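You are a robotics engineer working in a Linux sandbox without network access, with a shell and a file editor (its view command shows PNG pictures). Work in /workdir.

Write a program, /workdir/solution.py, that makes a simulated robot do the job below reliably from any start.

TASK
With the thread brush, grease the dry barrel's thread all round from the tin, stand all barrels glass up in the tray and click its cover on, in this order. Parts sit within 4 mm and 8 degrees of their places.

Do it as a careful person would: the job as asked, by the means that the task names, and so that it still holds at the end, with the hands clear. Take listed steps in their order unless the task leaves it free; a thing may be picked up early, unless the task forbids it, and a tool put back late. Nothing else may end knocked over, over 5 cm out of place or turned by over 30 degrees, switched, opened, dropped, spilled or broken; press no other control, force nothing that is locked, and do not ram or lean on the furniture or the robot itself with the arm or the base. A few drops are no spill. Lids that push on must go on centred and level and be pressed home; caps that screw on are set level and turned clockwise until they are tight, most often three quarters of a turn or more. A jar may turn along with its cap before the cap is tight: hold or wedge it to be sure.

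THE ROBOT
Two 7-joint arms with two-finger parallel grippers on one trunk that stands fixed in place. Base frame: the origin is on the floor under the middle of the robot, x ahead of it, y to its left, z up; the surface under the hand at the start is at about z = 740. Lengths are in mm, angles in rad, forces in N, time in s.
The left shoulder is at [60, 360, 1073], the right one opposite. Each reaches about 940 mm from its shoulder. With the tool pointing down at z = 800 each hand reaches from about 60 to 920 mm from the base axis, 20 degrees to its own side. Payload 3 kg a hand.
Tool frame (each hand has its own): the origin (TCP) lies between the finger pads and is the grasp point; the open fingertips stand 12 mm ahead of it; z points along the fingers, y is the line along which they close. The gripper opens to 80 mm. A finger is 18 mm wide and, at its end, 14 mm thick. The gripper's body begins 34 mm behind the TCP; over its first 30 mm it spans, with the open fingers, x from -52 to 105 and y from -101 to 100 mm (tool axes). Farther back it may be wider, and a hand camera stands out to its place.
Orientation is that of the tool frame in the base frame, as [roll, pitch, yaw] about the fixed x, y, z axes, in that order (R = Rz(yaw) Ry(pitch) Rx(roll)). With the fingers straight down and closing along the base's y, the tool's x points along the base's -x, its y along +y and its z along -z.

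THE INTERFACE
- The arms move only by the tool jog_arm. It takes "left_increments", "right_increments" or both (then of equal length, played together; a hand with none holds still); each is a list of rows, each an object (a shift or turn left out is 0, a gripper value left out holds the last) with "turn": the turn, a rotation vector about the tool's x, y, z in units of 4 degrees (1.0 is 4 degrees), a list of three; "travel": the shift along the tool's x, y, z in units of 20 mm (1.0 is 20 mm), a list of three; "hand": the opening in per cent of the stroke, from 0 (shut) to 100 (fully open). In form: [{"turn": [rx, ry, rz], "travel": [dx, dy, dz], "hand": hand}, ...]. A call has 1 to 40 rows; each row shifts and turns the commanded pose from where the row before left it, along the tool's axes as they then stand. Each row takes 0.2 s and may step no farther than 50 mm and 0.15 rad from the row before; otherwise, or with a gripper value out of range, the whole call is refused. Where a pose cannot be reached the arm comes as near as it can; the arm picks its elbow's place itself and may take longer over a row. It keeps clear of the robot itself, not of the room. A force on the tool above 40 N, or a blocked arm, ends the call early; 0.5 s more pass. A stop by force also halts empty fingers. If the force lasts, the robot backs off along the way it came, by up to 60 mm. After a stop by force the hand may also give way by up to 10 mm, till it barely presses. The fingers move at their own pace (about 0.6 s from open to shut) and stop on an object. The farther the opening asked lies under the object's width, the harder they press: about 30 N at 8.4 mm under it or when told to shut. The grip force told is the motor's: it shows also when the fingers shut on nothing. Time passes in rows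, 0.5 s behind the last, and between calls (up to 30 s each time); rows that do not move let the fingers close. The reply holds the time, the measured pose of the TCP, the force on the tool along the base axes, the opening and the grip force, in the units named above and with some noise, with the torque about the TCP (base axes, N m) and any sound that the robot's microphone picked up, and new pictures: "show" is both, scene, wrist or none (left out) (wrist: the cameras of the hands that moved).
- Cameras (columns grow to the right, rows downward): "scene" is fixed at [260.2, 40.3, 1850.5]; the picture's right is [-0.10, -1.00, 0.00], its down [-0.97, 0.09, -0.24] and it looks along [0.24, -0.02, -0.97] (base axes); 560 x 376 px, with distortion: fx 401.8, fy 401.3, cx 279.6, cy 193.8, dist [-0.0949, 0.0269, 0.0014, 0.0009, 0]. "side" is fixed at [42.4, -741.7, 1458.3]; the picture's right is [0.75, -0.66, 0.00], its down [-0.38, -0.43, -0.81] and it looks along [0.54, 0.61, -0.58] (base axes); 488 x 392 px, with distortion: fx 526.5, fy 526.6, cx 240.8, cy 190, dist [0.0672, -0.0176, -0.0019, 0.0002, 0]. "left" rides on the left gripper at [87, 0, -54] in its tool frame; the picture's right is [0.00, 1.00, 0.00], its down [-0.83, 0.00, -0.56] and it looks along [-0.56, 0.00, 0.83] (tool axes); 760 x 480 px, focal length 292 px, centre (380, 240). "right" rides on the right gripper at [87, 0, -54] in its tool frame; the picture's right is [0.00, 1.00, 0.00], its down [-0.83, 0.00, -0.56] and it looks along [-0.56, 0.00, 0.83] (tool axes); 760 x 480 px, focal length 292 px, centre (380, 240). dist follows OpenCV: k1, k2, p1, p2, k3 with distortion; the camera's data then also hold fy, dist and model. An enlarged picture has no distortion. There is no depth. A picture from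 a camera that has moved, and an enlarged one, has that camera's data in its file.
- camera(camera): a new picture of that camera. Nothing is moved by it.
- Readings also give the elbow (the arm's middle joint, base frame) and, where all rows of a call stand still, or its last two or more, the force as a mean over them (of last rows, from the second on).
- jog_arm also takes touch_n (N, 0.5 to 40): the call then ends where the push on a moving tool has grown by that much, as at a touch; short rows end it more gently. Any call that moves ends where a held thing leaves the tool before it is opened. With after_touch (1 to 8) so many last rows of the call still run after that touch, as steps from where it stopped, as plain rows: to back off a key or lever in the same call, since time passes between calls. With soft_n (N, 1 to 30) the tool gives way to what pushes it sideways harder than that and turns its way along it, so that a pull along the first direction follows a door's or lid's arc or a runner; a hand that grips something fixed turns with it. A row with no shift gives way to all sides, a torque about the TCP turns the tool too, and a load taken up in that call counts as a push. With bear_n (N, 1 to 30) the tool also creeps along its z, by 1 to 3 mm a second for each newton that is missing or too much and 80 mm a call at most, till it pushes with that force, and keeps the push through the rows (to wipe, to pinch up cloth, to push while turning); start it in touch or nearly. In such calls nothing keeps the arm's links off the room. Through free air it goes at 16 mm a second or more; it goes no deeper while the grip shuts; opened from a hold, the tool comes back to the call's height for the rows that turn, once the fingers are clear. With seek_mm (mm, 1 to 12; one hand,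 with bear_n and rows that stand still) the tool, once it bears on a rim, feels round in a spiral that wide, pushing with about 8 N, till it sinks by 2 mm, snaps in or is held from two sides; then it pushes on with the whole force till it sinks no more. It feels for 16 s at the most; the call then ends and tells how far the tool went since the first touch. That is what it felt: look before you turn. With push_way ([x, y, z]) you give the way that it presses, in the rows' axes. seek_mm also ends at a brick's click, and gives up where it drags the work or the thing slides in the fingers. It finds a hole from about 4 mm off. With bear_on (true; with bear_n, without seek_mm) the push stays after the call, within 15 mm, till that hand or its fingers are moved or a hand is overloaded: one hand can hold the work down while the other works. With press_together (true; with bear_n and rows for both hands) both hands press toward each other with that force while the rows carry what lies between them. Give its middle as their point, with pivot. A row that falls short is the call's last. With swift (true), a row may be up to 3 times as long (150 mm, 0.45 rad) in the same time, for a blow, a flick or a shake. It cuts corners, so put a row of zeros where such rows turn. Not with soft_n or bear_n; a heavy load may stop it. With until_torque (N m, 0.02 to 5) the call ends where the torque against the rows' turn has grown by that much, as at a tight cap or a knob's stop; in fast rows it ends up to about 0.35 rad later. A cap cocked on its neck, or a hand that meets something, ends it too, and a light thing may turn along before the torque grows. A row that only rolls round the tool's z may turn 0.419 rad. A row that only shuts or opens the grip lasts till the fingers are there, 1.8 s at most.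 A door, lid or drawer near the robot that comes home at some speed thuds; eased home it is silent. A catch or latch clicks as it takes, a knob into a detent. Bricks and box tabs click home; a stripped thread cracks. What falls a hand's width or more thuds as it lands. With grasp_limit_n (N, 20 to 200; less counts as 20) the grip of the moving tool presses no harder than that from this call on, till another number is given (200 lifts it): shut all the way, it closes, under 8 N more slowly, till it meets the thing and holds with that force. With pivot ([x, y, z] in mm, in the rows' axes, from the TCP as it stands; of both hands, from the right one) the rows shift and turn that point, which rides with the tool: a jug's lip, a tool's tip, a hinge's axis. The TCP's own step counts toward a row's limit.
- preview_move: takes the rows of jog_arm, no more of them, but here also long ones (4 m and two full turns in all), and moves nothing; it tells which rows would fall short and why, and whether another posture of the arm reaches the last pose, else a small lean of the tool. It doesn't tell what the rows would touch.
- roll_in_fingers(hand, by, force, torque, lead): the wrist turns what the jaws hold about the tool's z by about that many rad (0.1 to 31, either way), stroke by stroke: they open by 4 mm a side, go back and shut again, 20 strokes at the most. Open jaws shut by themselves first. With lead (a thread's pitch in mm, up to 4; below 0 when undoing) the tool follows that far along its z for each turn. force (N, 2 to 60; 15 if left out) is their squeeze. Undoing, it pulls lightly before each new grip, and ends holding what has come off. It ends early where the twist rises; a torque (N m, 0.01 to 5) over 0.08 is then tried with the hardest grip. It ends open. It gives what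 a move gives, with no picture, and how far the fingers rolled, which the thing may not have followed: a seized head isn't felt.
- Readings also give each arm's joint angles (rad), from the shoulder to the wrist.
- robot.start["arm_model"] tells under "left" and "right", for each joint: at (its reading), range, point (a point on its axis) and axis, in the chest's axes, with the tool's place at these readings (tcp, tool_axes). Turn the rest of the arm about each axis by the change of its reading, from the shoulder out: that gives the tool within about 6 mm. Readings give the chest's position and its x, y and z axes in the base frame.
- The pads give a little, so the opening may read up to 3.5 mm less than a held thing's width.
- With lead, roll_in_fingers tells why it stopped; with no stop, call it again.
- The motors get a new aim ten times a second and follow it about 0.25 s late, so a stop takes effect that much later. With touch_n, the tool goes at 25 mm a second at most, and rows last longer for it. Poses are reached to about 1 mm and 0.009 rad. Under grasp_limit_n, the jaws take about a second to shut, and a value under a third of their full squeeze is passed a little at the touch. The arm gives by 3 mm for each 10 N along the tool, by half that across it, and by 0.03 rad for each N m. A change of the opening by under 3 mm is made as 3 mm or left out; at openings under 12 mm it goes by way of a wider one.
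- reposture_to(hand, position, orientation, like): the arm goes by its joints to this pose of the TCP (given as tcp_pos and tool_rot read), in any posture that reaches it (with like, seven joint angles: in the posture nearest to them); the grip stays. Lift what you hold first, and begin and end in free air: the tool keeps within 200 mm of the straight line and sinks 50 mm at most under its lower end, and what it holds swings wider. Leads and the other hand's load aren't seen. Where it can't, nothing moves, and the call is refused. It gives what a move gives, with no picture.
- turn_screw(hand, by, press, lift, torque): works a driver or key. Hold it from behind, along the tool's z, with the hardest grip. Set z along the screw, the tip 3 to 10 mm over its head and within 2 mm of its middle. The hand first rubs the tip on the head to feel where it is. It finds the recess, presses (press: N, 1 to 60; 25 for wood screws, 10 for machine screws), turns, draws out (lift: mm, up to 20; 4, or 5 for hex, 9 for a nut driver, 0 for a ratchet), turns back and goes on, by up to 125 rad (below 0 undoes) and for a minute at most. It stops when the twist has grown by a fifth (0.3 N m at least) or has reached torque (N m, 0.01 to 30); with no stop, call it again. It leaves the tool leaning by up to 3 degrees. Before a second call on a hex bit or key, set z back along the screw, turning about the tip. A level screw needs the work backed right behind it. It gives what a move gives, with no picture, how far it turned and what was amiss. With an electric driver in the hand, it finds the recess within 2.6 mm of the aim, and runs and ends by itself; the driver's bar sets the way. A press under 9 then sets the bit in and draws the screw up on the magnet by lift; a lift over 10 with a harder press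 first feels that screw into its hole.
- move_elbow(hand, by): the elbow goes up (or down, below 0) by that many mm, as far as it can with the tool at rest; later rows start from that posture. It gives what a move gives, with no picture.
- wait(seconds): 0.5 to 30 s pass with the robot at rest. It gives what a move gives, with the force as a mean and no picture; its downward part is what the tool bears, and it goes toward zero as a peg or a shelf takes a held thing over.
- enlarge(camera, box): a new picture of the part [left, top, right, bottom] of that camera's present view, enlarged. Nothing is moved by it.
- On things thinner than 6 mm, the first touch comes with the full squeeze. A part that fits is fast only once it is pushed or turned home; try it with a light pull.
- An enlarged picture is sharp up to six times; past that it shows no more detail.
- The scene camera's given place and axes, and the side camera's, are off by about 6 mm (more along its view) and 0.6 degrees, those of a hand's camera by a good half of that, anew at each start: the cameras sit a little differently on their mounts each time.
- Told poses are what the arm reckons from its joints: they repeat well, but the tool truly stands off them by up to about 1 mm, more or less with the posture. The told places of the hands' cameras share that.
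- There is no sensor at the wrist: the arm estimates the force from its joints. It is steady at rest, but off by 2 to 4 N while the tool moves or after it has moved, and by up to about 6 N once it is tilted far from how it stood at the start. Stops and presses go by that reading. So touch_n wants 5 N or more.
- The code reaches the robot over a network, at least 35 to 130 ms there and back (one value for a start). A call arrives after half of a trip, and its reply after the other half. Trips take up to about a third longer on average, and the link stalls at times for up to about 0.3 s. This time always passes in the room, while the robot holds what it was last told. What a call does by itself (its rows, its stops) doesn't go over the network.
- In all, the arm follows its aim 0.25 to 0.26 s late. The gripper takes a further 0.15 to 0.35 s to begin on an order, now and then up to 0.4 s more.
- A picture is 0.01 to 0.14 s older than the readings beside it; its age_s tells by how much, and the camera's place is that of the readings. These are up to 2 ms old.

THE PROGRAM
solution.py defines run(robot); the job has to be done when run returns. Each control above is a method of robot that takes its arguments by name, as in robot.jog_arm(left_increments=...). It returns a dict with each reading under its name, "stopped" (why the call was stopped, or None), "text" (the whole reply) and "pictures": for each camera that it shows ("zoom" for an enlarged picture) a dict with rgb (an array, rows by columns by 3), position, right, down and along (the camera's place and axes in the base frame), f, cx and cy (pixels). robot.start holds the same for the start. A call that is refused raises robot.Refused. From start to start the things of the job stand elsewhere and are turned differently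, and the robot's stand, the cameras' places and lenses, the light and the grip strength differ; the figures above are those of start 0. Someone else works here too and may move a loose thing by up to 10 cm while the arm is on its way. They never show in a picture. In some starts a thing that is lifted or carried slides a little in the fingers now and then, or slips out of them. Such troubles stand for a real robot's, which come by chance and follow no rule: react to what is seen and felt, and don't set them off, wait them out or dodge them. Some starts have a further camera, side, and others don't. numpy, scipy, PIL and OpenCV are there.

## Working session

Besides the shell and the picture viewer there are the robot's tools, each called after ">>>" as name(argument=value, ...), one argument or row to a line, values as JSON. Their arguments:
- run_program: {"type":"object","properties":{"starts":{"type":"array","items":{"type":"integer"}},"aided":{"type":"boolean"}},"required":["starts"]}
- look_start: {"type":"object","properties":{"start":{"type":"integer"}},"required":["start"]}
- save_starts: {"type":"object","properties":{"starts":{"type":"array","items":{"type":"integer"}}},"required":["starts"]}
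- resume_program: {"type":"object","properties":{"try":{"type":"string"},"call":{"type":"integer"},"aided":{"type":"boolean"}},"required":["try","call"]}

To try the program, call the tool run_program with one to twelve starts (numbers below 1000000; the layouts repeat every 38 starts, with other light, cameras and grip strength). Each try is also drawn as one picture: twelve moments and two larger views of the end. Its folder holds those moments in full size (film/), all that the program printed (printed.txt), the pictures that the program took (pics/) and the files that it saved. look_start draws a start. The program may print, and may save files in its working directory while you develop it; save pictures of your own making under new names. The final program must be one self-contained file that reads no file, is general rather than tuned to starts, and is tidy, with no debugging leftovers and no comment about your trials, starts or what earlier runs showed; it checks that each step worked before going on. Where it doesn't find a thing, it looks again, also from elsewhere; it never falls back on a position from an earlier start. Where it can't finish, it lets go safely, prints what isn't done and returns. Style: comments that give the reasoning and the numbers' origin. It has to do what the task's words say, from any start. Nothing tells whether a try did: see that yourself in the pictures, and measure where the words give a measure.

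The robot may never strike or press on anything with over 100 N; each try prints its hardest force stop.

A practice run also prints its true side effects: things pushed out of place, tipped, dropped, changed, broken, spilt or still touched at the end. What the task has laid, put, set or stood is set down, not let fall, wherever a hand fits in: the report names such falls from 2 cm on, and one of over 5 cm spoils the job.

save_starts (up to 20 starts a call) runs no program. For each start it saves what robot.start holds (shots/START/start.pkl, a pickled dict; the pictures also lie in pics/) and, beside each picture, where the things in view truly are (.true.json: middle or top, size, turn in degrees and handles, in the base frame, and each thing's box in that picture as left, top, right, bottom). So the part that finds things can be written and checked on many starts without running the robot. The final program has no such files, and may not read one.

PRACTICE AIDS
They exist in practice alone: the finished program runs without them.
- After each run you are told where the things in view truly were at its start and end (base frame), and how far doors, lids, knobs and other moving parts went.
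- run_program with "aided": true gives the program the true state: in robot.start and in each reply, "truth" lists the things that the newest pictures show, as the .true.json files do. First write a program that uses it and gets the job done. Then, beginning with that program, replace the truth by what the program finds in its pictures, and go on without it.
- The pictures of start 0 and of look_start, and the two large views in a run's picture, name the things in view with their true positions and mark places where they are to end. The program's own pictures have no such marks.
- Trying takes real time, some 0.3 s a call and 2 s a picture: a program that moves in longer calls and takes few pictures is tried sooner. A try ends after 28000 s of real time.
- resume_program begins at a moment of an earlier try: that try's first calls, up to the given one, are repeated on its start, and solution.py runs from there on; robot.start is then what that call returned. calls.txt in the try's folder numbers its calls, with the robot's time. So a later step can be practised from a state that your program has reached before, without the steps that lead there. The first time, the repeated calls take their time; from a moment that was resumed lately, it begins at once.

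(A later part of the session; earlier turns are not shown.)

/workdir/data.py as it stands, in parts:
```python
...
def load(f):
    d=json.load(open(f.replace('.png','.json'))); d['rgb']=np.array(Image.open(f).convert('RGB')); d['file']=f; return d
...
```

```bash
cd /workdir && cat src/50_find.py
```

```text
# --------------------------------------------------------------------------
# Finding things: a rough search in the maps from above, then a fit of the outline
# --------------------------------------------------------------------------
class Outline:
    """Edges found in a picture along the expected outline of a convex thing."""

    def __init__(self, view, points, kind, reach_mm):
        u = view.pixels(points)
        self.view = view
        self.scale = view.f / np.linalg.norm(points.mean(0) - view.told_place)
        corners = cv2.convexHull(u.astype(np.float32), returnPoints=False)[:, 0]
        loop = np.r_[corners, corners[0]]
        run = np.r_[0, np.cumsum(np.linalg.norm(np.diff(u[loop], axis=0), axis=1))]
        at = np.linspace(0, run[-1], int(np.clip(run[-1] / 3, 16, 90)), endpoint=False)
        leg = np.searchsorted(run, at, side='right') - 1
        first, second = loop[leg], loop[leg + 1]
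        share = ((at - run[leg]) / np.diff(run)[leg])[:, None]
        middle = view.pixels(points[first] * (1 - share) + points[second] * share)
        normal = unit((u[second] - u[first])[:, ::-1] * [1, -1])
        normal *= np.sign(np.sum((middle - u.mean(0)) * normal, 1, keepdims=True))

        # The edge is where the map falls most steeply going outward, over a span that outlasts blur.
        span = max(1.5, view.f / 400)
        steps = np.arange(-1, 1.001, 0.05) * max(reach_mm * self.scale, 2.0)
        along = middle[:, None] + steps[:, None] * normal[:, None]
        fall = view.read(kind, along - span * normal[:, None]) - view.read(kind, along + span * normal[:, None])
        seen = ~np.isnan(fall).any(1)
        fall = np.nan_to_num(fall)
        best = fall.argmax(1)
        peak = fall.max(1)
        near = np.abs(steps - steps[best][:, None]) <= span + steps[1] - steps[0]
        weight = np.maximum(fall - 0.7 * peak[:, None], 0) * near + 1e-9
        offset = np.sum(weight * steps, 1) / weight.sum(1)
        good = seen & (peak > 0.25) & (best > 0) & (best < len(steps) - 1)
        self.count, self.seen = len(at), seen.sum()
        self.first, self.second, self.share, self.normal = first[good], second[good], share[good], normal[good]
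        self.found = (middle + offset[:, None] * normal)[good]

    def misses(self, points):
        """How many pixels the found edges lie outside this outline."""
        u = self.view.pixels(points[self.first] * (1 - self.share) + points[self.second] * self.share)
        return np.sum((self.found - u) * self.normal, 1)


def fit(outlines_of, start, slack, kind='thing', reaches=(6, 3, 1.5)):
    """Adjust numbers so that outlines lie on the edges; outlines_of(numbers) lists (view, points).

    slack is how far each number may plausibly be from its start. One more unknown takes up what
    blur and sharpening add to every outline. Also returns the share of the outline confirmed."""
    start, slack = np.r_[start, 0.0], np.r_[slack, 0.3]
    x = start.copy()
    for reach in reaches:
        found = [Outline(view, points, kind, reach) for view, points in outlines_of(x[:-1])]

        def misses(x):
            return np.concatenate([o.misses(points) - x[-1] for o, (_, points) in zip(found, outlines_of(x[:-1]))])
        tolerance = np.concatenate([np.full(len(o.found), max(0.4, o.scale * reach / 8)) for o in found])

        def cost(x):
            r = misses(x) / tolerance
            return np.r_[np.sign(r) * np.sqrt(np.log1p(r * r)), (x - start) / slack]
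        x = least_squares(cost, x, x_scale=slack, max_nfev=12).x
    close = np.concatenate([np.full(len(o.found), max(1.0, 0.7 * o.scale)) for o in found])
    whole = max(sum(o.seen for o in found), 0.5 * sum(o.count for o in found))
    return x[:-1], np.sum(np.abs(misses(x)) < close) / whole


class Thing:
    """A thing that lies flat: place is the middle of its underside."""

    def __init__(self, shape, place, yaw=0.0, kind='thing'):
        self.shape, self.place, self.yaw, self.kind = shape, np.array(place, float), yaw, kind

    def at(self, points):
        return placed(np.atleast_2d(points), self.place, self.yaw)

    def own(self, points):
        """Points of the room in the thing's own frame."""
        d = np.asarray(points) - self.place
        c, s = np.cos(self.yaw), np.sin(self.yaw)
        return np.stack([c * d[..., 0] + s * d[..., 1], c * d[..., 1] - s * d[..., 0], d[..., 2]], -1)

    def distance(self, points, half=None, height=None):
        """Distance of points from the box round the thing, below 0 inside it."""
        half = self.shape[:, :2].max(0) if half is None else half
        d = self.own(points)
        d = np.concatenate([np.abs(d[..., :2]) - half, d[..., 2:] - (height or self.shape[:, 2].max())], -1)
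        return np.linalg.norm(np.maximum(d, 0), axis=-1) + np.minimum(d.max(-1), 0)

    def points(self):
        return self.at(self.shape)

    def varied(self, x):
        return Thing(self.shape, self.place + [x[0], x[1], 0], self.yaw + x[2], self.kind)

    def refine(self, views):
        """Fit place and yaw; they are kept only if half the outline is confirmed."""
        x, confirmed = fit(lambda x: [(view, self.varied(x).points()) for view in views], [0, 0, 0], [8, 8, 0.1],
                           self.kind, (10, 5, 3, 1.5))
        if confirmed > 0.5:
            self.place, self.yaw = self.place + [x[0], x[1], 0], self.yaw + x[2]
        return confirmed > 0.5

    def is_in_place(self, views, trust=0.0):
        """A rough check for views that show only a part, or an edge in shadow.

        The place moves toward what they show by the share given as trust."""
        seen = self.varied([0, 0, 0])
        if seen.refine(views) and apart(seen.points(), self.points()).max() > 8:
            return False
        self.place, self.yaw = self.place + trust * (seen.place - self.place), self.yaw + trust * (seen.yaw - self.yaw)
        x, y, z = self.shape.max(0) - [12, 12, 0]
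        top = self.at(lattice(np.linspace(-x, x, 12), np.linspace(-y, y, 6), [z]))
        share = mean(ramp(np.concatenate([view.sample(self.kind, top) for view in views]), 0.4, 0.6), 0, 1.0)
        print('   inplace', self.kind, share.round(2), apart(seen.points(), self.points()).max().round(1))
        return share > 0.9


def frame_of(axis):
    """Axes whose third is the given one."""
    x = unit(np.cross([0.31, 0.57, 0.76], axis))
    return np.stack([x, np.cross(axis, x), axis], -1)


class Barrel:
    """place is the middle; axis points from the foot to the glass.

    grips tells where along the axis it may be taken when it doesn't stand, the best place first."""
    kind = 'thing'

    def __init__(self, place, axis, grips=(10, 4, -2)):
        self.place, self.axis, self.grips = np.array(place, float), np.array(axis, float), grips
        self.dry = self.staged = False

    @property
    def upright(self):
        return self.axis[2] > 0.9

    def points(self):
        return BARREL @ frame_of(self.axis).T + self.place

    def distance(self, points):
        d = points - self.place
        along = d @ self.axis
        d = np.stack([np.linalg.norm(d - along[..., None] * self.axis, axis=-1) - BARREL_RADIUS,
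                      np.abs(along) - BARREL_HEIGHT / 2], -1)
        return np.linalg.norm(np.maximum(d, 0), axis=-1) + np.minimum(d.max(-1), 0)

    def varied(self, x):
        return Barrel(self.place + [x[0], x[1], 0], placed(self.axis[None], np.zeros(3), x[2])[0])

    def glass_at(self, views, radius):
        return mean([mean(view.sample('glass', self.place + ring(radius, BARREL_HEIGHT / 2))) for view in views])

    def is_reversed(self, views):
        """The glass is 21 mm wide and the lens in the foot 13; lying, the thread is nearer the foot."""
        if self.upright:
            return self.glass_at(views, 8.5) < 0.5 * self.glass_at(views, 3)
        return greasiness(views, self.place, -self.axis) > greasiness(views, self.place, self.axis)

    def refine(self, views):
        """Fit the place if enough of the outline stands out; returns whether a barrel is there."""
        x, confirmed = fit(lambda x: [(view, self.varied(x).points()) for view in views], [0, 0, 0], [5, 5, 0.2], 'dim')
        new = self.varied(x)
        before, after = (barrel_likeness(views, barrel.place, barrel.axis) for barrel in (self, new))
        if confirmed > 0.55 or confirmed > 0.1 and after > max(0.45, before - 0.1):
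            self.place, self.axis = new.place, new.axis
            return True
        # Before the black tray it has no outline at all, and only its glass shows that it is there.
        return before > 0.45 or self.upright and self.glass_at(views, 8) - self.glass_at(views, 13.5) > 0.4


def side_points(view, place, axis, heights, angles=(-0.7, 0, 0.7)):
    """Points on the side of barrels that faces the camera, and how squarely it is seen."""
    sight = unit(view.told_place - place)
    facing = sight - axis * np.sum(sight * axis, -1, keepdims=True)
    front = unit(facing)
    across = np.cross(axis, front)
    points = [place + h * axis + BARREL_RADIUS * (front * np.cos(a) + across * np.sin(a))
              for h in heights for a in angles]
    return np.array(points), np.linalg.norm(facing, axis=-1), front, across


def greasiness(views, place, axis):
    """How yellow the thread is: a greased one is tan, a dry one black."""
    total = weight = 1e-9
    for view in views:
        points, square, _, _ = side_points(view, place, axis, (-9, -6, -3))
        value = mean(view.sample('yellow', points))
        if not np.isnan(value):
            w = ramp(square, 0.35, 0.6) / np.sum((view.told_place - place) ** 2)
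            total, weight = total + 1e5 * w * value, weight + 1e5 * w
    return total / weight


def thinnest_coat(views, foot):
    """How yellow the barest patch of the thread is in side views, as a share of a full coat.

    A full coat has about 17 % less blue than green. The barrel may have slid in the fingers,
    so the thread is taken to be at the height where the yellow is."""
    def patches(lift):
        heights, angles = lift + np.arange(0, 5, 0.25), np.linspace(-0.15, 0.15, 7)
        return [1 - mean(view.sample('cream', side_points(view, foot, UP, row + heights, angle + angles)[0]), 0, 1.0)
                for view in views for row in (6.5, 13.5) for angle in (-0.48, -0.16, 0.16, 0.48)]
    yellow = max((patches(lift) for lift in range(-9, 5)), key=np.mean)
    return min(yellow) / max(np.median(yellow), 0.13)


def find_slide(views, points):
    """How far a held barrel, its points given in the tool frame, has slid out along the fingers."""
    for view in views:
        view.hidden[:] = 0
    x, _ = fit(lambda x: [(v, to_room(v.q, points + x)) for v in views], [0, 0, 0], [2, 1, 5], 'dim', (8, 5, 3, 1.5))
    return x[2]


def barrel_likeness(views, place, axis, explained=None):
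    """0 to 1 for barrels in these poses: filled outline, dark collar, glass, free ground all round."""
    scores, weights = [], []
    for i, view in enumerate(views):
        def seen(kind, points, otherwise=np.nan):
            return mean(view.sample(kind, np.array(points), explained and explained[i]), 0, otherwise)
        collar, square, front, across = side_points(view, place, axis, (7, 13))
        thread = side_points(view, place, axis, (-10, -3))[0]
        sight = unit(view.told_place - place)
        end_on = np.sum(sight * axis, -1)
        face = [place + 18 * axis + 5.5 * d for d in (front, -front, across, -across)]
        lengthwise = np.cross(across, sight)
        lengthwise = lengthwise * (18 * square + BARREL_RADIUS * np.abs(end_on) + 5)[..., None]
        around = [place + h * axis + s * 17 * across for h in (-11, 0, 11) for s in (-1, 1)]
        around += [place + s * lengthwise + t * 4 * across for s in (-1, 1) for t in (-1, 1)]
        inside = view.sample('thing', np.array([*collar, *thread, *face]), explained and explained[i])
        dark = 1 - ramp(square, 0.2, 0.5) * (1 - seen('dark', collar, 0.5))
        glass = ramp(seen('glass', face, 0.3), 0.1, 0.6)
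        # A dark background is forgiven as far as glass or a greased thread tell a barrel from it.
        telling = np.maximum(glass * ramp(end_on, 0.2, 0.5), seen('yellow', thread, 0) * ramp(square, 0.3, 0.6))
        free = 1 - 0.7 * seen('dark', around, 0.5) - 0.3 * seen('thing', around, 0.5) + 0.3 * telling
        glass = 1 - ramp(end_on, 0.2, 0.5) * (1 - glass)
        scores.append(mean(inside) ** 2 * (0.2 + 0.8 * dark) * (0.2 + 0.8 * glass) * ramp(free, 0.3, 0.9))
        nearness = 300 / np.linalg.norm(view.told_place - place, axis=-1)
        weights.append(np.mean(~np.isnan(inside), 0) ** 2 * nearness ** 2)
    return np.nansum(np.multiply(scores, weights), 0) / (np.sum(weights, 0) + 0.02)


def smoothed(image, size_mm):
    return cv2.blur(np.nan_to_num(image).astype(np.float32), (int(size_mm / CELL) | 1,) * 2)


def find_mat(views):
    """The mat as a Thing, or None."""
    mask = (mean(from_above(views, 'mat', MAT), 0, 0.0) > 0.6).astype(np.uint8)
    count, labels, stats, _ = cv2.connectedComponentsWithStats(mask)
    if count < 2 or stats[1:, 4].max() * CELL ** 2 < 40000:
        return None
    points = GRID[labels == 1 + stats[1:, 4].argmax()][:, :2].astype(np.float32)
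    middle, size, angle = cv2.minAreaRect(points)
    return Thing(rounded(size[0] + CELL, size[1] + CELL, 0.1, 12), (*middle, BENCH), np.radians(angle))


def footprints(views, mat):
    """Where the ground is covered in every view: things stand there, rather than just hide it."""
    ground = GRID + (ground_under(mat, GRID) + 1)[..., None] * UP
    return np.nan_to_num(np.fmin.reduce([view.sample('thing', ground) for view in views]), nan=0.4)


def search(shape, kind, mat, inside, outside, yaws=np.arange(0, np.pi, 0.07)):
    """Places for a flat thing, the likeliest first: one map high within its outline, the other round it."""
    inside, outside = (image[::2, ::2].astype(np.float32) for image in (inside, outside))
    half = int(np.linalg.norm(shape[:, :2], axis=1).max() / (2 * CELL)) + 6
    scores = []
    for yaw in yaws:
        kernel = np.zeros((2 * half + 1,) * 2, np.uint8)
        corners = placed(shape, np.zeros(3), yaw)[:, 1::-1] / (2 * CELL) + half
        cv2.fillConvexPoly(kernel, cv2.convexHull(np.round(corners).astype(np.int32)), 1)
        border = cv2.dilate(kernel, np.ones((9, 9))) - cv2.dilate(kernel, np.ones((3, 3)))
        scores.append(cv2.filter2D(inside, -1, kernel / kernel.sum(), borderType=cv2.BORDER_CONSTANT)
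                      * cv2.filter2D(outside, -1, border / border.sum(), borderType=cv2.BORDER_CONSTANT))
    scores, spots = np.array(scores), GRID[::2, ::2]
    for _ in range(6):
        k, i, j = np.unravel_index(scores.argmax(), scores.shape)
        if scores[k, i, j] > 0.3:
            yield Thing(shape, spots[i, j] + UP * ground_under(mat, spots[i, j]), yaws[k], kind)
        scores[:, apart(spots, spots[i, j]) < 50] = 0


def tray_places(views, mat):
    dark, thing = (mean(from_above(views, kind, MAT + TRAY_HEIGHT), 0, 0.4) for kind in ('dark', 'thing'))
    return search(TRAY, 'thing', mat, dark, 1 - thing)


def tin_places(views, mat):
    pale = mean(from_above(views, 'pale', MAT + GREASE_LEVEL), 0, 0.4)
    return search(TIN, 'pale', mat, pale, 1 - pale, [0.0])


def cover_places(views, mat):
    covered = ramp(footprints(views, mat), 0.1, 0.4)
    return search(COVER, 'film', mat, covered * (1 - mean(from_above(views, 'dark', MAT), 0, 0.4)), 1 - covered)


def first_confirmed(candidates, views):
    return next((thing for thing in candidates if thing.refine(views)), None)


def ground_under(mat, place):
    flat = np.asarray(place) * [1, 1, 0]
    return np.where(mat.distance(flat) < 4, MAT, BENCH)


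def find_barrels(views, mat, taken, count):
    """Up to so many barrels, standing or lying, outside the cells marked as taken; the best first."""
    ground = ground_under(mat, GRID)
    filled = mean([view.sample('thing', GRID + (ground + 14)[..., None] * UP) for view in views])
    open_cells = (smoothed(filled, 10) > 0.7) & ~taken
    spots, floor = GRID[open_cells], ground[open_cells]
    coarse = np.all(spots[:, :2] % (2 * CELL) == 0, axis=1)
    places = [spots + (floor + 18)[:, None] * UP]
    axis = [np.tile(UP, (len(spots), 1))]
    for angle in np.arange(16) * np.pi / 8:
        places.append((spots + (floor + BARREL_RADIUS)[:, None] * UP)[coarse])
        axis.append(np.tile(heading(angle), (coarse.sum(), 1)))
    places, axis = np.vstack(places), np.vstack(axis)

    # What one barrel explains in the pictures is no evidence for another.
    explained = [np.zeros(view.shape, np.uint8) for view in views]
    barrels = []
    while len(places) and len(barrels) < count:
        score = barrel_likeness(views, places, axis, explained) * (0.88 + 0.12 * axis[:, 2])
        best = score.argmax()
        if score[best] < 0.55:
            break
        barrel = Barrel(places[best], axis[best])
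        if barrel.is_reversed(views):
            barrel.axis = -barrel.axis
        barrel.refine(views)
        barrels.append(barrel)
        for view, mask in zip(views, explained):
            view.paint(mask, barrel.points(), 1.5)
        keep = (score > 0.4) & (apart(places, barrel.place) > 22)
        places, axis = places[keep], axis[keep]
    return barrels


def stray_likeness(views, place, axis, floor):
    """Like barrel_likeness, on the black tray: only a greased thread and an upturned glass stand out there."""
    totals, weights = 0.0, 0.7
    for view in views:
        thread, square, front, across = side_points(view, place, axis, (-11.5, -8, -3, 0.5), (-1.2, -0.5, 0, 0.5, 1.2))
        border = [*side_points(view, place, axis, (-15.5, 4, 8))[0],
                  *(place + h * axis + s * 14.5 * across for h in (-11, -5.5, 0) for s in (-1, 1))]
        face = [place + 18 * axis + 7.5 * d for d in (front, -front, across, -across)]
        thread, border, face = (np.where(np.array(points)[..., 2] > floor, view.sample(kind, np.array(points)), np.nan)
                                for kind, points in (('yellow', thread), ('yellow', border), ('glass', face)))
        weight = np.array([ramp(square, 0.3, 0.7) * np.mean(~np.isnan(thread), 0),
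                           ramp(axis[:, 2], 0.9, 1) * np.mean(~np.isnan(face), 0)])
        totals += weight * [mean(thread, 0, 0.0) - mean(border, 0, 0.3), mean(face, 0, 0.0) / 2]
        weights += weight
    return np.sum(totals / weights, 0)


def find_stray(views, tray, filled):
    """A barrel that has fallen onto the tray, or None: it stands or lies on top, or leans in a pocket."""
    ways = np.array([heading(k * np.pi / 8) for k in range(16)])
    spots = tray.at(lattice(np.arange(-93, 94, 3), np.arange(-48, 49, 3), [TRAY_HEIGHT]))
    tries = [(spots + 18 * UP, UP)] + [(spots + BARREL_RADIUS * UP, way) for way in ways]
    tries += [(tray.at(POCKETS[~filled]) + 26.5 * UP + 7 * way, way * np.sin(tilt) + UP * np.cos(tilt))
              for way in ways for tilt in (0.5, 0.8, 1.1, 2.1, 2.4)]
    places, axis = np.vstack([p for p, _ in tries]), np.vstack([np.tile(a, (len(p), 1)) for p, a in tries])
    best = stray_likeness(views, places, axis, spots[0, 2]).argmax()
    places = places[best] + lattice(np.arange(-3, 3.1), np.arange(-3, 3.1), [0])
    scores = stray_likeness(views, places, np.tile(axis[best], (len(places), 1)), spots[0, 2])
    print('   stray', scores.max().round(2))
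    # One that leans is taken by its upper end. Which way one lies can't be told, so its thread is taken.
    grips = np.sign(axis[best, 2]) * np.array([10, 4]) if axis[best, 2] else (-5, 1)
    return Barrel(places[scores.argmax()], axis[best], grips) if scores.max() > 0.25 else None


def glass_in_pockets(views, tray):
    """For each pocket, how much of a glass shows where a seated barrel's top would be."""
    face = np.vstack([ring(3, BARREL_HEIGHT, 6), ring(7, BARREL_HEIGHT, 12)])
    seen = np.array([mean(view.sample('glass', tray.at(POCKETS)[:, None] + face), 1) for view in views])
    return np.ma.median(np.ma.masked_invalid(seen), 0).filled(0)


def calibrate(arm, views, things):
    """Find how this hand's camera sits on its mount from how things shift between its views."""
    def outlines_of(x):
        arm.mount_error = x[:6]
        shapes = [thing.varied(change).points() for thing, change in zip(things, x[6:].reshape(-1, 3))]
        return [(view, points) for view in views if view.arm is arm for points in shapes]
    slack = np.r_[3, 3, 5, 0.4, 0.4, 0.4, np.tile([4, 4, 0.05], len(things))]
    x, confirmed = fit(outlines_of, np.r_[arm.mount_error, np.zeros(3 * len(things))], slack, reaches=(9, 6, 3, 1.5))
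    arm.mount_error = x[:6]
    return confirmed


class Backdrop:
    """The leaflet and whatever else stands behind the mat. The leaflet leans back by 27 degrees."""

    def __init__(self, views, mat, others):
        behind = (GRID[..., 0] > mat.place[0]) & (mat.distance(GRID) > 0)
        for thing in others:
            behind &= thing.distance(GRID) > 15
        solid = ((footprints(views, mat) > 0.5) & behind).astype(np.uint8)
        # Whatever is no wider than a barrel does not belong to it.
        solid = np.maximum.accumulate(cv2.morphologyEx(solid, cv2.MORPH_OPEN, np.ones((7, 23))), 0)
        self.gaps = cv2.distanceTransform(1 - solid, cv2.DIST_L2, 5).clip(0, 500) * CELL - 3

    def distance(self, points):
        foot = points[..., :2] - np.maximum(points[..., 2:] - BENCH, 0) * [np.tan(0.44), 0]
        index = np.moveaxis((foot - GRID[0, 0, :2]) / CELL, -1, 0)
        return map_coordinates(self.gaps, index, order=1, mode='nearest') * np.cos(0.44)


def brush_likeness(views, brush):
    """0 to 2: how well the white butt and the yellow tuft stand out from what lies beside them."""
    total = 0.0
    for kind, first, last in (('pale', -95, -75), ('yellow', 88, 103)):
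        strips = [brush.at(lattice(np.arange(first, last, 3), [y], [0])) for y in (-9, 0, 9)]
        left, on, right = (mean(np.ravel([view.sample(kind, strip) for view in views]), 0, 0.0) for strip in strips)
        total += on - (left + right) / 2
    return total


def find_brush(views, heights=(MAT + REST_HEIGHT, MAT + 4, BENCH + 4)):
    """The brush, its x toward the tuft, or None. It is found by the red 57 mm of its handle."""
    found = []
    for z in heights:
        red = mean(from_above(views, 'red', z), 0, 0.0)
        count, labels, stats, _ = cv2.connectedComponentsWithStats((red > 0.25).astype(np.uint8))
        for k in np.flatnonzero(stats[1:, 4] > 30) + 1:
            spots, weights = GRID[labels == k], red[labels == k]
            spread, ways = np.linalg.eigh(np.cov(spots[:, :2].T, aweights=weights))
            width, length = np.sqrt(12 * spread)
            middle = np.average(spots, 0, weights) + z * UP
            for yaw in np.arctan2(ways[1, 1], ways[0, 1]) + np.array([0, np.pi]):
                brush = Thing(BRUSH, middle - RED_MIDDLE * heading(yaw), wrap(yaw))
                if 40 < length < 70 and width < 15 and (likeness := brush_likeness(views, brush)) > 0.25:
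                    # Only at the true height do the views agree, so there the red is fullest.
                    found.append((weights.mean() + 0.01 * likeness, brush))
    return max(found, key=lambda entry: entry[0])[1] if found else None


def find_brush_line(views, grip, tip):
    """Where a held brush truly runs, as its points at the grip and at the tip; None if it is not seen.

    A pattern of the red handle and the yellow tuft, each with a clear border, is slid over the pictures."""
    way = unit(tip - grip)
    side = unit(np.cross(way, UP))
    frame = np.array([way, side, np.cross(side, way)])
    parts = []
    for kind, first, last in (('red', -112, -61), ('yellow', -19, 0)):
        back, across, _ = lattice(np.arange(first - 5, last + 7, 2.0), np.arange(-7.5, 8), [0]).T
        inside = (back > first) & (back < last) & (np.abs(across) < 4)
        keep = (back > first) | (kind == 'yellow')
        parts.append((kind, back[keep, None], across[keep, None], inside[keep]))

    def line(x):
        return grip + x[..., 3:] * frame[2], tip + x[..., :3] @ frame

    def match(x):
        start, end = (point[..., None, :] for point in line(x))
        total = 0
        for view in views:
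            flat = unit(np.cross(end - start, end - view.told_place))
            for kind, back, across, inside in parts:
                seen = view.sample(kind, end + back * unit(end - start) + across * flat)
                total += mean(seen[..., inside], -1, 0.0) - mean(seen[..., ~inside], -1, 0.0)
        return total / (2 * len(views))
    tries = np.c_[lattice(np.arange(-15, 16, 5), np.arange(-6, 7, 3), np.arange(-60, 61, 2.5)), np.zeros(7 * 5 * 49)]
    x = tries[match(tries).argmax()]
    best = minimize(lambda x: 1e-3 * x[3] ** 2 - match(x), x, method='Nelder-Mead',
                    options={'initial_simplex': np.vstack([x, x + 2 * np.eye(4)]), 'xatol': 0.1, 'fatol': 0.01})
    print('   tuft', best.x.round(1), round(-best.fun, 2))
    return np.array(line(best.x)) if -best.fun > 0.35 else None
```

```bash
cd /workdir && cat src/dev_log.py rep.py show.sh; ls runs | tail -5; ls runs/049*; sh show.sh 049 | head -120
```

```text
import json,sys,traceback
_run=run
class Spy:
    def __init__(s,robot): s.r=robot; s.start=robot.start; s.Refused=robot.Refused; s.n=0; s.log=[]; s.T=list(robot.start.get('truth',[])); s.t=0
    def __getattr__(s,k):
        f=getattr(s.r,k)
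        def g(**a):
            r=f(**a); s.n+=1; s.t=r.get('t',s.t)
            if k=='jog_arm':
                note=[l for l in r['text'].split('\n') if 'heard' in l or 'out of reach' in l]
                if note or r['stopped']: print('  #',s.n,stack(),r['stopped'],note)
            s.last=r
            return r
        return g
def stack(): return '>'.join(f.name for f in traceback.extract_stack() if f.name in Job.__dict__ and f.name!='work')
def looker(_look):
  def look(self,*a):
    v=_look(self,*a); s=self.robot; job=s.job
    s.log.append(dict(tag=stack(),n=s.n,hand=self.name,truth=s.last.get('truth',[]),pos=v.told_place.tolist(),q=v.q.tolist(),w=self.width(),mount=self.mount_error.tolist(),
        qs={a.name:a.measured().tolist() for a in job.arms},loads={a.name:a.load and a.load.points.tolist() for a in job.arms},filled=job.scene and job.scene.filled.tolist()))
    json.dump(dict(log=s.log,things=[]),open('log.json','w'))
    if self.load:
        mid=to_room(v.q,self.load.points).mean(0) ; T=s.last.get('truth',[])
        T=[t for t in T if ('barrel' if isinstance(self.load.thing,Barrel) else 'brush' if self.load.width<10 else 'cover') in t['name']]
        if T:
            t=min(T,key=lambda t:np.linalg.norm(mid-t['centre'])); exp=mid+(UP*-4.33*0 if 0 else 0)
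            if isinstance(self.load.thing,Barrel): P=to_room(v.q,self.load.points); exp=(P[:24].mean(0)+P[48:].mean(0))/2
            print('   held',s.n,t['name'][:9],((t['centre']-exp)@axes(v.q)).round(1),'tilt',t['tilt'])
    return v
  return look
Arm.look=looker(Arm.look); Arm.look_closely=looker(Arm.look_closely)
_init=Job.__init__
def init(self,robot): _init(self,robot); robot.job=self
Job.__init__=init
_ff=Job.first_feasible
def ff(self,plans):
    plans=sorted(plans,key=lambda p:p.cost); p=_ff(self,plans); print('plan',self.robot.n,'t',round(self.robot.t),stack().split('>')[0],[i for i,x in enumerate(plans) if x is p][0],p.arm.name,round(p.cost,1),p.take[:5].round(1).tolist(),p.put[:5].round(1).tolist()); return p
Job.first_feasible=ff
_lower=Job.lower
def lower(self,arm,q): h=_lower(self,arm,q); print('   lower',round(h,1),arm.reading('wrist_force')); return h
Job.lower=lower
_go=Arm.go
def go(self,*a,**k):
    ok=_go(self,*a,**k); e=self.measured()-(a[-1] if a else self.q)
    with open('drift.txt','a') as f: print(self.robot.n,self.name[0],stack().split('>')[-1],e[:3].round(1),(e[3:]*1000).round(),self.reading('wrist_force'),self.width(),file=f)
    return ok
Arm.go=go
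def run(robot):
    import contextlib
    with open('out.txt','w',buffering=1) as f, contextlib.redirect_stdout(f): _run(Spy(robot))
import sys,glob,re,os,json
import numpy as np
for d in sorted(glob.glob(f'runs/{sys.argv[1]}_*'),key=lambda d:int(d.split('start')[1])):
    if not os.path.exists(d+'/out.txt'): print(d,'no out'); continue
    L=open(d+'/out.txt').read().split('\n'); g=lambda k:[l.split(k)[1].strip() for l in L if l.strip().startswith(k)]
    print('==',d[5:],'cream',[round(float(x),2) for x in g('cream')],'coat',[round(float(x),2) for x in g('coat')],'tuft',min([float(x.split()[-1]) for x in g('tuft')] or [0]),'low',' '.join(x.split()[0].replace("*","*"+x.split()[-1]) for x in g("lower")))
    print('   ',[l.strip() for l in L if l.startswith(('   touch','   seek','   pressed'))],'inplace',min([float(x.split()[1]) for x in g('inplace')] or [0]),max([float(x.split()[2]) for x in g('inplace')] or [0]))
    for l in L:
        if l.startswith('   held'):
            v=np.array(re.search(r'\[(.*)\]',l)[1].split(),float)
            if np.abs(v).max()>(3 if 'cover' not in l else 9): print(l[:90])
        elif l.startswith('  #'):
            if 'close_tray stopped' in l and 'as much' in l: pass
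            elif 'as much as was asked' not in l or 'heard' in l or 'lower' not in l: print(re.sub(r'; the commanded pose[^\[]*| \(the readings[^)]*\)|the force on the tool ','',l)[:210])
        elif l.startswith('plan'):
            w=l.split()
            if w[5]!='0' or float(w[7])>5: print(l[:130])
        elif l and not l.startswith('   '): print(l[:200])
for d in runs/$1_*; do echo == $d; grep -v "^   held\|elbow\|^left\|^l$\|^le$\|^lef$\|^$\|contact\|tuft\|inplace\|elbow left\|elbow right\|^plan.*seat_next\|lower stopped\|   lower -\?[01]\." $d/out.txt | sed 's/; the commanded pose[^\[]*//; s/the force on the tool changed by as much as was asked/touch/; s/Starting over from a fresh look/>>/' | cut -c1-150; done
046_start97
046_start99
047_start84
048_start84
049_start101
calls.txt
drift.txt
film
film.png
log.json
out.txt
pics
printed.txt
solution.py
== runs/049_start101
plan 23 t 42 grease 0 left 0.1 [607.7, 209.7, 787.0, -0.8, 0.0] [482.0, 112.0, 860.0, 0.0, 0.0]
>>: a barrel is not where it was
plan 47 t 101 grease 0 left 0.1 [680.3, 210.3, 787.0, -0.8, 0.0] [484.0, 114.0, 860.0, 0.0, 0.0]
   slide 0.29999999999999716
   cream 0.5960408051808674
   slide 0.29999999999999716
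   cream 0.7922563552856445
  # 76 grease>stroke>roll_to stopped in row 3 (left hand): the held thing left the tool[]
>>: the left arm did not get there (stopped in row 3 (left hand): the held thing left the tool
plan 107 t 230 grease 0 left 0.4 [481.7, 112.1, 787.0, -1.2, 0.0] [504.0, 202.0, 860.0, 0.0, 0.0]
   slide -0.10000000000000142
   cream 0.8110937277475994
   slide 0.10000000000000142
   cream 0.803616205851237
  # 137 grease>stroke stopped in row 2 (right hand): the force on the tool passed its limit at 112 N (the readings are from after the stop)[]
>>: the right arm did not get there (stopped in row 2 (right hand): the force on the tool passed its limit at 112 N (the readings are from after the s
   lower 2.3 [-0.2 -0.5 -0.4]
plan 174 t 379 grease 0 left 0.4 [480.3, 112.3, 787.0, -1.1, 0.0] [502.0, 200.0, 860.0, 0.0, 0.0]
  # 188 grease>measure_brush>travel None ['right hand out of reach, approached as far as the arm can: row 8 (row 8: the arm would meet the other arm; 
>>: the right arm did not get there (out of reach)
   lower 44.8 [ 0.1 -1.   1. ]
plan 223 t 497 grease 0 left 0.4 [479.9, 113.2, 787.0, -1.1, 0.0] [502.0, 200.0, 860.0, 0.0, 0.0]
  # 237 grease>measure_brush>travel None ['right hand out of reach, approached as far as the arm can: row 7 (row 7: the arm would meet the other arm; 
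>>: the right arm did not get there (out of reach)
   lower 2.0 [ 0.4 -1.4  1.2]
plan 273 t 619 grease 0 left 0.4 [479.9, 111.6, 787.0, -1.2, 0.0] [502.0, 200.0, 860.0, 0.0, 0.0]
   slide 0.7000000000000028
   cream 0.7979094982147217
   slide 1.2000000000000028
   cream 0.7966881063249376
   slide 0.5
   cream 0.8050123320685493
   slide 0.7999999999999972
   cream 0.8262408044603136
   slide 0.7999999999999972
   cream 0.8012794918484158
   lower 2.6 [ 0.2 -0.2  1. ]
  # 396 grease>coat_is_whole>roll_to stopped in row 5 (left hand): the held thing left the tool[]
>>: the left arm did not get there (stopped in row 5 (left hand): the held thing left the tool
plan 425 t 930 grease 0 left 0.6 [501.5, 198.4, 787.0, -1.7, 0.0] [482.0, 112.0, 860.0, 0.0, 0.0]
   coat 0.8725727151440592
plan 447 t 984 grease 0 left 0.4 [501.7, 198.7, 787.0, -1.7, 0.0] [709.7, -25.2, 791.0, -1.1, 0.0]
  # 464 seat_next>deliver>travel stopped in row 7 (right hand): the held thing left the tool[]
>>: the right arm did not get there (stopped in row 7 (right hand): the held thing left the tool
plan 596 t 1274 close_tray 0 right 1.0 [529.4, -407.3, 784.8, -0.0, -0.2] [671.0, -82.8, 812.3, 1.3, -0.2]
plan 609 t 1301 close_tray 0 right 1.0 [529.5, -406.9, 784.8, -0.0, -0.2] [670.5, -82.7, 812.3, 1.3, -0.2]
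   touch -0.2 [ 1.1 -0.2  0.6]
  # 619 close_tray stopped in row 10 (right hand): touch['heard: snap']
   pressed True [ 1.6  0.6 -0.4] [ 0.3 -0.6 -0.6]
The job is done.
```

```bash
cd /workdir && d=runs/049_start101; sed -n 118,150p $d/calls.txt | cut -c1-220; awk '$1>=120 && $1<=150' $d/drift.txt; grep -n "tuft\|held" $d/out.txt | head -30; cat $d/printed.txt | head -30
```

```text
118 274.6 s jog_arm
119 276.5 s jog_arm
120 278.5 s jog_arm
121 280.9 s jog_arm
122 281.9 s jog_arm
123 282.0 s camera
124 284.8 s jog_arm
125 284.9 s camera
126 288.0 s jog_arm
127 288.1 s camera
128 289.7 s jog_arm
129 291.5 s jog_arm
130 292.5 s jog_arm
131 295.6 s jog_arm
132 296.6 s jog_arm
133 296.7 s camera
134 299.5 s jog_arm
135 299.6 s camera
136 302.7 s jog_arm
137 303.8 s jog_arm
138 306.2 s jog_arm
139 309.1 s jog_arm
140 311.7 s jog_arm
141 313.5 s jog_arm
142 315.1 s jog_arm
143 320.1 s jog_arm
144 321.4 s jog_arm
145 322.6 s move_elbow
146 326.6 s jog_arm
147 329.2 s jog_arm
148 331.9 s jog_arm
149 333.7 s jog_arm
150 335.2 s jog_arm
120 r take [ 0.4 -0.2 -0.1] [-1.  0. -2.] [-0.2 -0.5 -0.2] 7.8
121 r travel [0.2 0.  0.3] [ 2. -3. -2.] [-0.3 -0.6 -1.6] 7.8
122 l roll_to [ 0.2 -0.3  0.1] [ 4.  2. -2.] [0.6 0.2 0.5] 22.9
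124 l roll_to [ 0.7 -0.2  0.2] [ 8.  0. -2.] [ 0.2 -1.1  1. ] 22.9
126 r travel [-0.6 -0.1 -0.4] [-1.  3.  2.] [-0.6 -0.9 -1.3] 7.8
128 r dip [-0.3 -0.6  0.2] [-1. -1.  6.] [-0.5  0.3 -1.3] 7.8
129 r dip [ 0.4 -0.5  1.1] [-3.  3. -2.] [-1.2 -2.   3.2] 7.8
130 r dip [ 0.5  0.8 -0.9] [-3. -2. -2.] [-0.1 -0.5 -1. ] 7.8
131 r travel [-0.7  0.4 -1. ] [ 2. -2.  6.] [-0.5 -1.  -0.8] 7.8
132 l roll_to [ 0.1 -0.5  0. ] [ 1. -0. -2.] [-0.7 -0.4  0.4] 22.9
134 l roll_to [-0.2 -0.8  0.3] [-8. -5. -2.] [ 0.9 -1.  -0.3] 22.9
136 l roll_to [0.1 0.5 0.6] [ 7. -2.  2.] [-0.3 -0.4  0.3] 22.9
137 r stroke [  4.9 -36.9   3.3] [-14. -20.  13.] [-0.9 -2.2 -1.3] 7.8
138 r travel [-0.4  0.6  0.2] [  8.   0. -11.] [-1.1 -0.2 -1.5] 7.8
139 r lower [ 0.4  0.5 -0. ] [  7.   1. -11.] [-0.6 -0.6 -0.5] 7.8
140 r lower [0.2 0.4 3.8] [1. 2. 2.] [-0.2 -0.5 -0.4] 7.8
141 r release [0. 0. 0.] [0. 0. 0.] [-0.3 -0.6 -0.2] 25.5
142 r release [ 0.3 -0.3  0.2] [ 0. -2.  0.] [ 0.4 -1.4 -1.7] 25.5
143 r travel [-0.5  0.1  0.2] [0. 2. 2.] [ 0.2  0.  -1.3] 25.5
144 r park [-0.7  0.2  0.1] [-2.  2. -1.] [-0.6 -1.4 -0.6] 25.5
146 l travel [ 0.6  0.6 -0.7] [-1. -0.  2.] [ 0.5 -0.4  1.2] 22.9
147 l lower [-0.4  0.4 -0.8] [ 8. -0.  2.] [ 0.   0.4 -0.2] 22.9
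148 l lower [-0.7  0.2  1.7] [-1. -0.  1.] [ 0.3 -0.4  1. ] 22.9
149 l release [ 0. -0.  0.] [ 0. -0.  0.] [ 0.4 -0.6  0.7] 31.8
150 l release [ 0.1 -0.6  0. ] [ 0. -0.  0.] [ 1.1 -1.7 -0.5] 31.8
4:   held 63 dry barre [0.  0.2 0.2] tilt 0
5:   held 65 dry barre [ 0.1  0.1 -0.1] tilt 0
6:   tuft [-1.4  1.9  0.4  0.6] 0.77
9:   held 67 thread br [-0.  -1.2  0.3] tilt 22
10:   held 73 dry barre [ 0.8 -0.1  0.5] tilt 0
11:   held 75 dry barre [ 0.1  0.2 -0.2] tilt 0
12:   tuft [-0.4  0.2 -1.3 -0.2] 0.75
15:  # 76 grease>stroke>roll_to stopped in row 3 (left hand): the held thing left the tool; the commanded pose is now the measured one []
16:Starting over from a fresh look: the left arm did not get there (stopped in row 3 (left hand): the held thing left the tool; the commanded pose is now the measured one)
19:   held 123 dry barre [0.9 1.  0.1] tilt 0
20:   held 125 dry barre [1.3 0.  0.2] tilt 0
21:   tuft [ -8.2   0.8 -53.2  -1.9] 0.78
24:   held 127 thread br [ 6.8 -0.7 14.6] tilt 43
25:   held 133 dry barre [ 1.  -0.3  0. ] tilt 0
26:   held 135 dry barre [0.7 0.3 0.3] tilt 1
27:   tuft [-0.6 -0.8  0.1  0.1] 0.77
40:  # 198 clear_hands>put_back>lower>lower stopped in row 6 (left hand): the held thing left the tool; the commanded pose is now the measured one []
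49:   held 289 dry barre [-0.7  0.6  0.6] tilt 0
50:   held 291 dry barre [ 0.1 -0.6  0.8] tilt 0
51:   tuft [0.3 1.5 0.3 0.8] 0.79
54:   held 293 thread br [-0.7 -1.  -0.5] tilt 22
55:   held 299 dry barre [-0.3 -0.   0.7] tilt 0
56:   held 301 dry barre [0.1 0.1 1. ] tilt 0
57:   tuft [ 0.2 -0.   2.7  1.8] 0.77
62:   held 316 thread br [-1.4 -0.2  0.3] tilt 22
63:   held 322 dry barre [-0.4 -0.2  0.7] tilt 0
64:   held 324 dry barre [-1.   0.3  0.6] tilt 0
65:   tuft [-0.7 -1.   2.7  0.1] 0.79
70:   held 340 thread br [-1.3 -0.8 -0.4] tilt 21
71:   held 346 dry barre [0.1 0.4 1.3] tilt 1
```

```bash
cd /workdir && python3 - <<'E'
import json
L=json.load(open('runs/049_start101/log.json'))['log']
import numpy as np
for i,l in enumerate(L):
    if 100<l['n']<150:
        print(i,l['n'],l['tag'],l['hand'],np.round(l['qs']['left'],2).tolist(),np.round(l['qs']['right'],2).tolist())
        for t in l['truth']:
            if 'brush' in t['name']: print('     ',{k:v for k,v in t.items() if k not in('box',)})
E
ls runs/049_start101/pics | head -60 | tr '\n' ' '
```

```text
29 101 survey right [380.9, 480.0, 1019.6, -0.0, -0.0, 0.0] [546.3, -220.1, 990.5, 1.57, -0.0, 0.0]
      {'name': 'thread brush', 'centre': [469.0, -143.0, 774.0], 'size': [210.0, 9.0, 8.0], 'yaw': 90.0, 'tilt': 0, 'foot_top_z': [769.0, 779.0]}
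30 103 survey right [380.9, 480.0, 1019.6, -0.0, -0.0, 0.0] [586.1, -130.7, 990.3, 3.1, -0.0, 0.0]
      {'name': 'thread brush', 'centre': [469.0, -143.0, 774.0], 'size': [210.0, 9.0, 8.0], 'yaw': 90.0, 'tilt': 0, 'foot_top_z': [769.0, 779.0]}
31 105 survey right [380.9, 480.0, 1019.6, -0.0, -0.0, 0.0] [515.5, -400.5, 990.6, 0.0, 0.0, 0.0]
      {'name': 'thread brush', 'centre': [469.0, -143.0, 774.0], 'size': [210.0, 9.0, 8.0], 'yaw': 90.0, 'tilt': 0, 'foot_top_z': [769.0, 779.0]}
32 109 grease>take_dry_barrel>take_barrel left [481.5, 111.4, 842.4, -1.2, 0.0, 0.0] [381.1, -479.4, 1020.0, 0.0, 0.0, 0.0]
      {'name': 'thread brush', 'centre': [469.0, -143.0, 774.0], 'size': [210.0, 9.0, 8.0], 'yaw': 90.0, 'tilt': 0, 'foot_top_z': [769.0, 779.0]}
33 116 grease>take_brush right [503.9, 202.2, 860.9, 0.59, 0.0, 0.0] [468.3, -143.0, 856.9, 0.01, -0.0, -0.0]
      {'name': 'thread brush', 'centre': [469.0, -143.0, 774.0], 'size': [210.0, 9.0, 8.0], 'yaw': 90.0, 'tilt': 0, 'foot_top_z': [769.0, 779.0]}
34 123 grease>measure_brush left [504.2, 201.7, 860.1, 0.6, 0.0, -0.0] [504.2, 22.2, 828.3, 1.57, 0.43, -0.0]
      {'name': 'thread brush', 'centre': [505.0, 57.0, 813.0], 'size': [210.0, 9.0, 8.0], 'yaw': 90.0, 'tilt': 19, 'foot_top_z': [776.0, 851.0]}
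35 125 grease>measure_brush left [504.7, 201.8, 860.2, -2.99, 0.0, -0.0] [504.2, 22.2, 828.3, 1.57, 0.43, -0.0]
      {'name': 'thread brush', 'centre': [505.0, 57.0, 813.0], 'size': [210.0, 9.0, 8.0], 'yaw': 90.0, 'tilt': 19, 'foot_top_z': [776.0, 851.0]}
36 127 grease>load_brush>dip right [504.7, 201.8, 860.2, -2.99, 0.0, -0.0] [483.3, -214.7, 886.6, 1.57, 0.0, 0.0]
      {'name': 'thread brush', 'centre': [484.0, -189.0, 859.0], 'size': [210.0, 9.0, 8.0], 'yaw': 90.0, 'tilt': 43, 'foot_top_z': [784.0, 934.0]}
37 133 grease>load_brush>measure_brush left [504.1, 201.5, 860.0, -3.0, -0.0, -0.0] [502.5, 20.4, 828.7, 1.57, 0.8, 0.01]
      {'name': 'thread brush', 'centre': [503.0, 57.0, 827.0], 'size': [210.0, 9.0, 8.0], 'yaw': 90.0, 'tilt': 4, 'foot_top_z': [817.0, 838.0]}
38 135 grease>load_brush>measure_brush left [503.8, 201.2, 860.3, 0.59, -0.01, -0.0] [502.5, 20.4, 828.7, 1.57, 0.8, 0.01]
      {'name': 'thread brush', 'centre': [503.0, 57.0, 827.0], 'size': [210.0, 9.0, 8.0], 'yaw': 90.0, 'tilt': 4, 'foot_top_z': [817.0, 838.0]}
000_left.json 000_left.png 000_right.json 000_right.png 000_scene.json 000_scene.png 000_side.json 000_side.png 007_left.json 007_left.png 010_left.json 010_left.png 012_left.json 012_left.png 015_left.json 015_left.png 019_right.json 019_right.png 022_right.json 022_right.png 024_right.json 024_right.png 027_right.json 027_right.png 032_left.json 032_left.png 037_left.json 037_left.png 040_left.json 040_left.png 042_left.json 042_left.png 045_left.json 045_left.png 050_right.json 050_right.png 053_right.json 053_right.png 055_right.json 055_right.png 058_right.json 058_right.png 063_left.json 063_left.png 072_right.json 072_right.png 081_left.json 081_left.png 083_left.json 083_left.png 086_right.json 086_right.png 093_left.json 093_left.png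 095_left.json 095_left.png 112_left.json 112_left.png 114_left.json 114_left.png 
```

```bash
cd /workdir && d=runs/049_start101; grep -n "meet the other" $d/out.txt | cut -c1-600; sed -n 140,190p $d/calls.txt | tr '\n' ';' ; echo; awk '$1>=176 && $1<=200' $d/drift.txt; python3 - <<'E'
import json,glob
import numpy as np
for d in sorted(glob.glob('runs/04[2-6]_*')):
    try: L=json.load(open(d+'/log.json'))['log']
    except Exception: continue
    v=[l['qs']['right'][4]-0.05-0.384 for l in L if l['tag'].endswith('measure_brush')]
    print(d,np.degrees(v[::2]).round(0))
E
```

```text
37:  # 188 grease>measure_brush>travel None ['right hand out of reach, approached as far as the arm can: row 8 (row 8: the arm would meet the other arm; short by 30.0 mm and 0.0 rad)']
43:  # 237 grease>measure_brush>travel None ['right hand out of reach, approached as far as the arm can: row 7 (row 7: the arm would meet the other arm; short by 5.0 mm and 0.0 rad)']
140 311.7 s jog_arm;141 313.5 s jog_arm;142 315.1 s jog_arm;143 320.1 s jog_arm;144 321.4 s jog_arm;145 322.6 s move_elbow;146 326.6 s jog_arm;147 329.2 s jog_arm;148 331.9 s jog_arm;149 333.7 s jog_arm;150 335.2 s jog_arm;151 338.4 s jog_arm;152 339.8 s jog_arm;153 341.2 s move_elbow;154 344.6 s jog_arm;155 344.7 s camera;156 346.6 s jog_arm;157 346.7 s camera;158 349.9 s jog_arm;159 350.0 s camera;160 353.0 s jog_arm;161 353.1 s camera;162 358.5 s jog_arm;163 359.7 s move_elbow;164 362.8 s jog_arm;165 362.9 s camera;166 366.1 s jog_arm;167 366.3 s camera;168 369.3 s jog_arm;169 369.4 s camera;170 374.9 s jog_arm;171 374.9 s camera;172 377.6 s jog_arm;173 378.8 s move_elbow;174 393.9 s preview_move;175 397.9 s jog_arm;176 398.0 s camera;177 398.9 s jog_arm;178 402.1 s jog_arm;179 404.1 s jog_arm;180 405.7 s jog_arm;181 409.4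 s jog_arm;182 413.4 s jog_arm;183 413.6 s camera;184 418.4 s jog_arm;185 423.3 s jog_arm;186 425.5 s jog_arm;187 427.4 s jog_arm;188 429.6 s jog_arm;189 431.8 s jog_arm;190 434.8 s jog_arm;
177 l take_barrel [ 0.2 -0.4  0.2] [ 6. -0. -2.] [ 1.2 -0.7  2.3] 37.0
178 l take [ 0.4 -0.2 -0.1] [-3. -0. -2.] [ 0.5 -0.2  1.4] 37.0
179 l take [ 0. -0. -0.] [-1. -0. -1.] [ 0.5 -0.1  1.4] 22.9
180 l take [0.2 0.1 0.5] [-4. -0. -2.] [-0.3 -0.7  0.3] 22.9
181 l travel [0.1 0.2 0.9] [-2.  2. -6.] [ 2.  -0.8  1.5] 22.9
182 r travel [ 0.5 -0.1  0.4] [-1. -3. -2.] [ 0.3 -0.3 -1.3] 27.8
184 r travel [-0.3  0.8  0.2] [ 1.  0. -1.] [-0.5  0.4 -0.2] 27.8
185 r take [-1.1 -1.6  0.5] [ 1.  0. -1.] [ 0.4 -0.3 -0.8] 27.8
186 r take [0.2 0.  0.1] [-1.  0. -1.] [ 2.  -0.1 -0.8] 7.8
187 r take [-1.1 -0.4 -0.1] [ 1.  0. -1.] [-0.4  0.1 -2.6] 7.8
188 r travel [  0.3 -32.4   0.6] [-3. -1.  2.] [ 0.2 -0.6 -0.5] 7.8
189 r travel [ 0.6 -0.2 -1.1] [-0.  3.  6.] [-0.5  0.3 -1.1] 7.8
190 r lower [ 0.5 -0.   0.2] [ 3.  1. -2.] [-0.1 -2.  -0.2] 7.8
191 r lower [ 0.7 -0.2  1.5] [ 1.  7. -4.] [0.  0.7 2.2] 7.8
192 r release [ 0.1  0.1 -0.3] [ 0. -3. -0.] [-0.6 -0.5 -1. ] 25.5
193 r release [-0.3 -0.  -0.4] [ 0. -4. -0.] [ 0.8 -1.4 -1.5] 25.5
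194 r travel [ 0.2 -0.6 -0.5] [2. 2. 4.] [ 0.3 -0.1 -1.2] 25.5
195 r park [ 0.7  0.4 -0.1] [2. 4. 4.] [-0.7  0.2 -1. ] 25.5
197 l travel [-0.  -0.3 -0.6] [ 8. -2.  2.] [ 0.8 -0.1  0.3] 22.9
198 l lower [-0.4 -0.6 20.8] [-1. -3.  2.] [ 0.1 -1.   1. ] 0.0
199 l release [0.  0.  0.1] [ 0.  1. -0.] [ 0.  -1.   0.8] 31.8
200 l release [ 0.   0.2 -0.6] [0. 1. 2.] [ 0.3 -1.1  0.4] 31.8
runs/042_start77 [ 0. -0. -1.]
runs/043_start128 [-0.  1. -1. -3. -5.]
runs/043_start77 [ 0.  1. -1. -4. -6.]
runs/043_start90 [ 0.  0. -2. -4. -6.]
runs/043_start93 [ 0.  1. -1.  2.  1.]
runs/044_start78 []
runs/045_start78 [ 0.  5. -0. -0.  1.  1.  3.  2.]
runs/046_start100 [-0.  0.  1.  3.  3.  3.]
runs/046_start79 [-0.  0.  0. -1. -1.]
runs/046_start83 [-0. -0. -0. -1. -0. -0.  1.  1.  1.  0.]
runs/046_start84 [-0.  1. -0. -0.  0.]
runs/046_start86 [-0. -0.  1. -0. -0.]
runs/046_start87 [-0. -0.  3.  4.  5.  0. -0. -0. -1. -0.]
runs/046_start88 [-0.  1.  0. -0.  1.]
runs/046_start89 [ 0. -0.  0.  0. -0.]
runs/046_start94 [-0.  1.  1. -1.  0.]
runs/046_start95 [ 0. -0. -1. -1. -1. -0. -0.  1.  0.  0.  0.]
runs/046_start97 [-0.  1.  0.  1.  0.]
runs/046_start99 [ 0.  1.  1.  1.  1. -0. -0. -0. -0. -0.]
```

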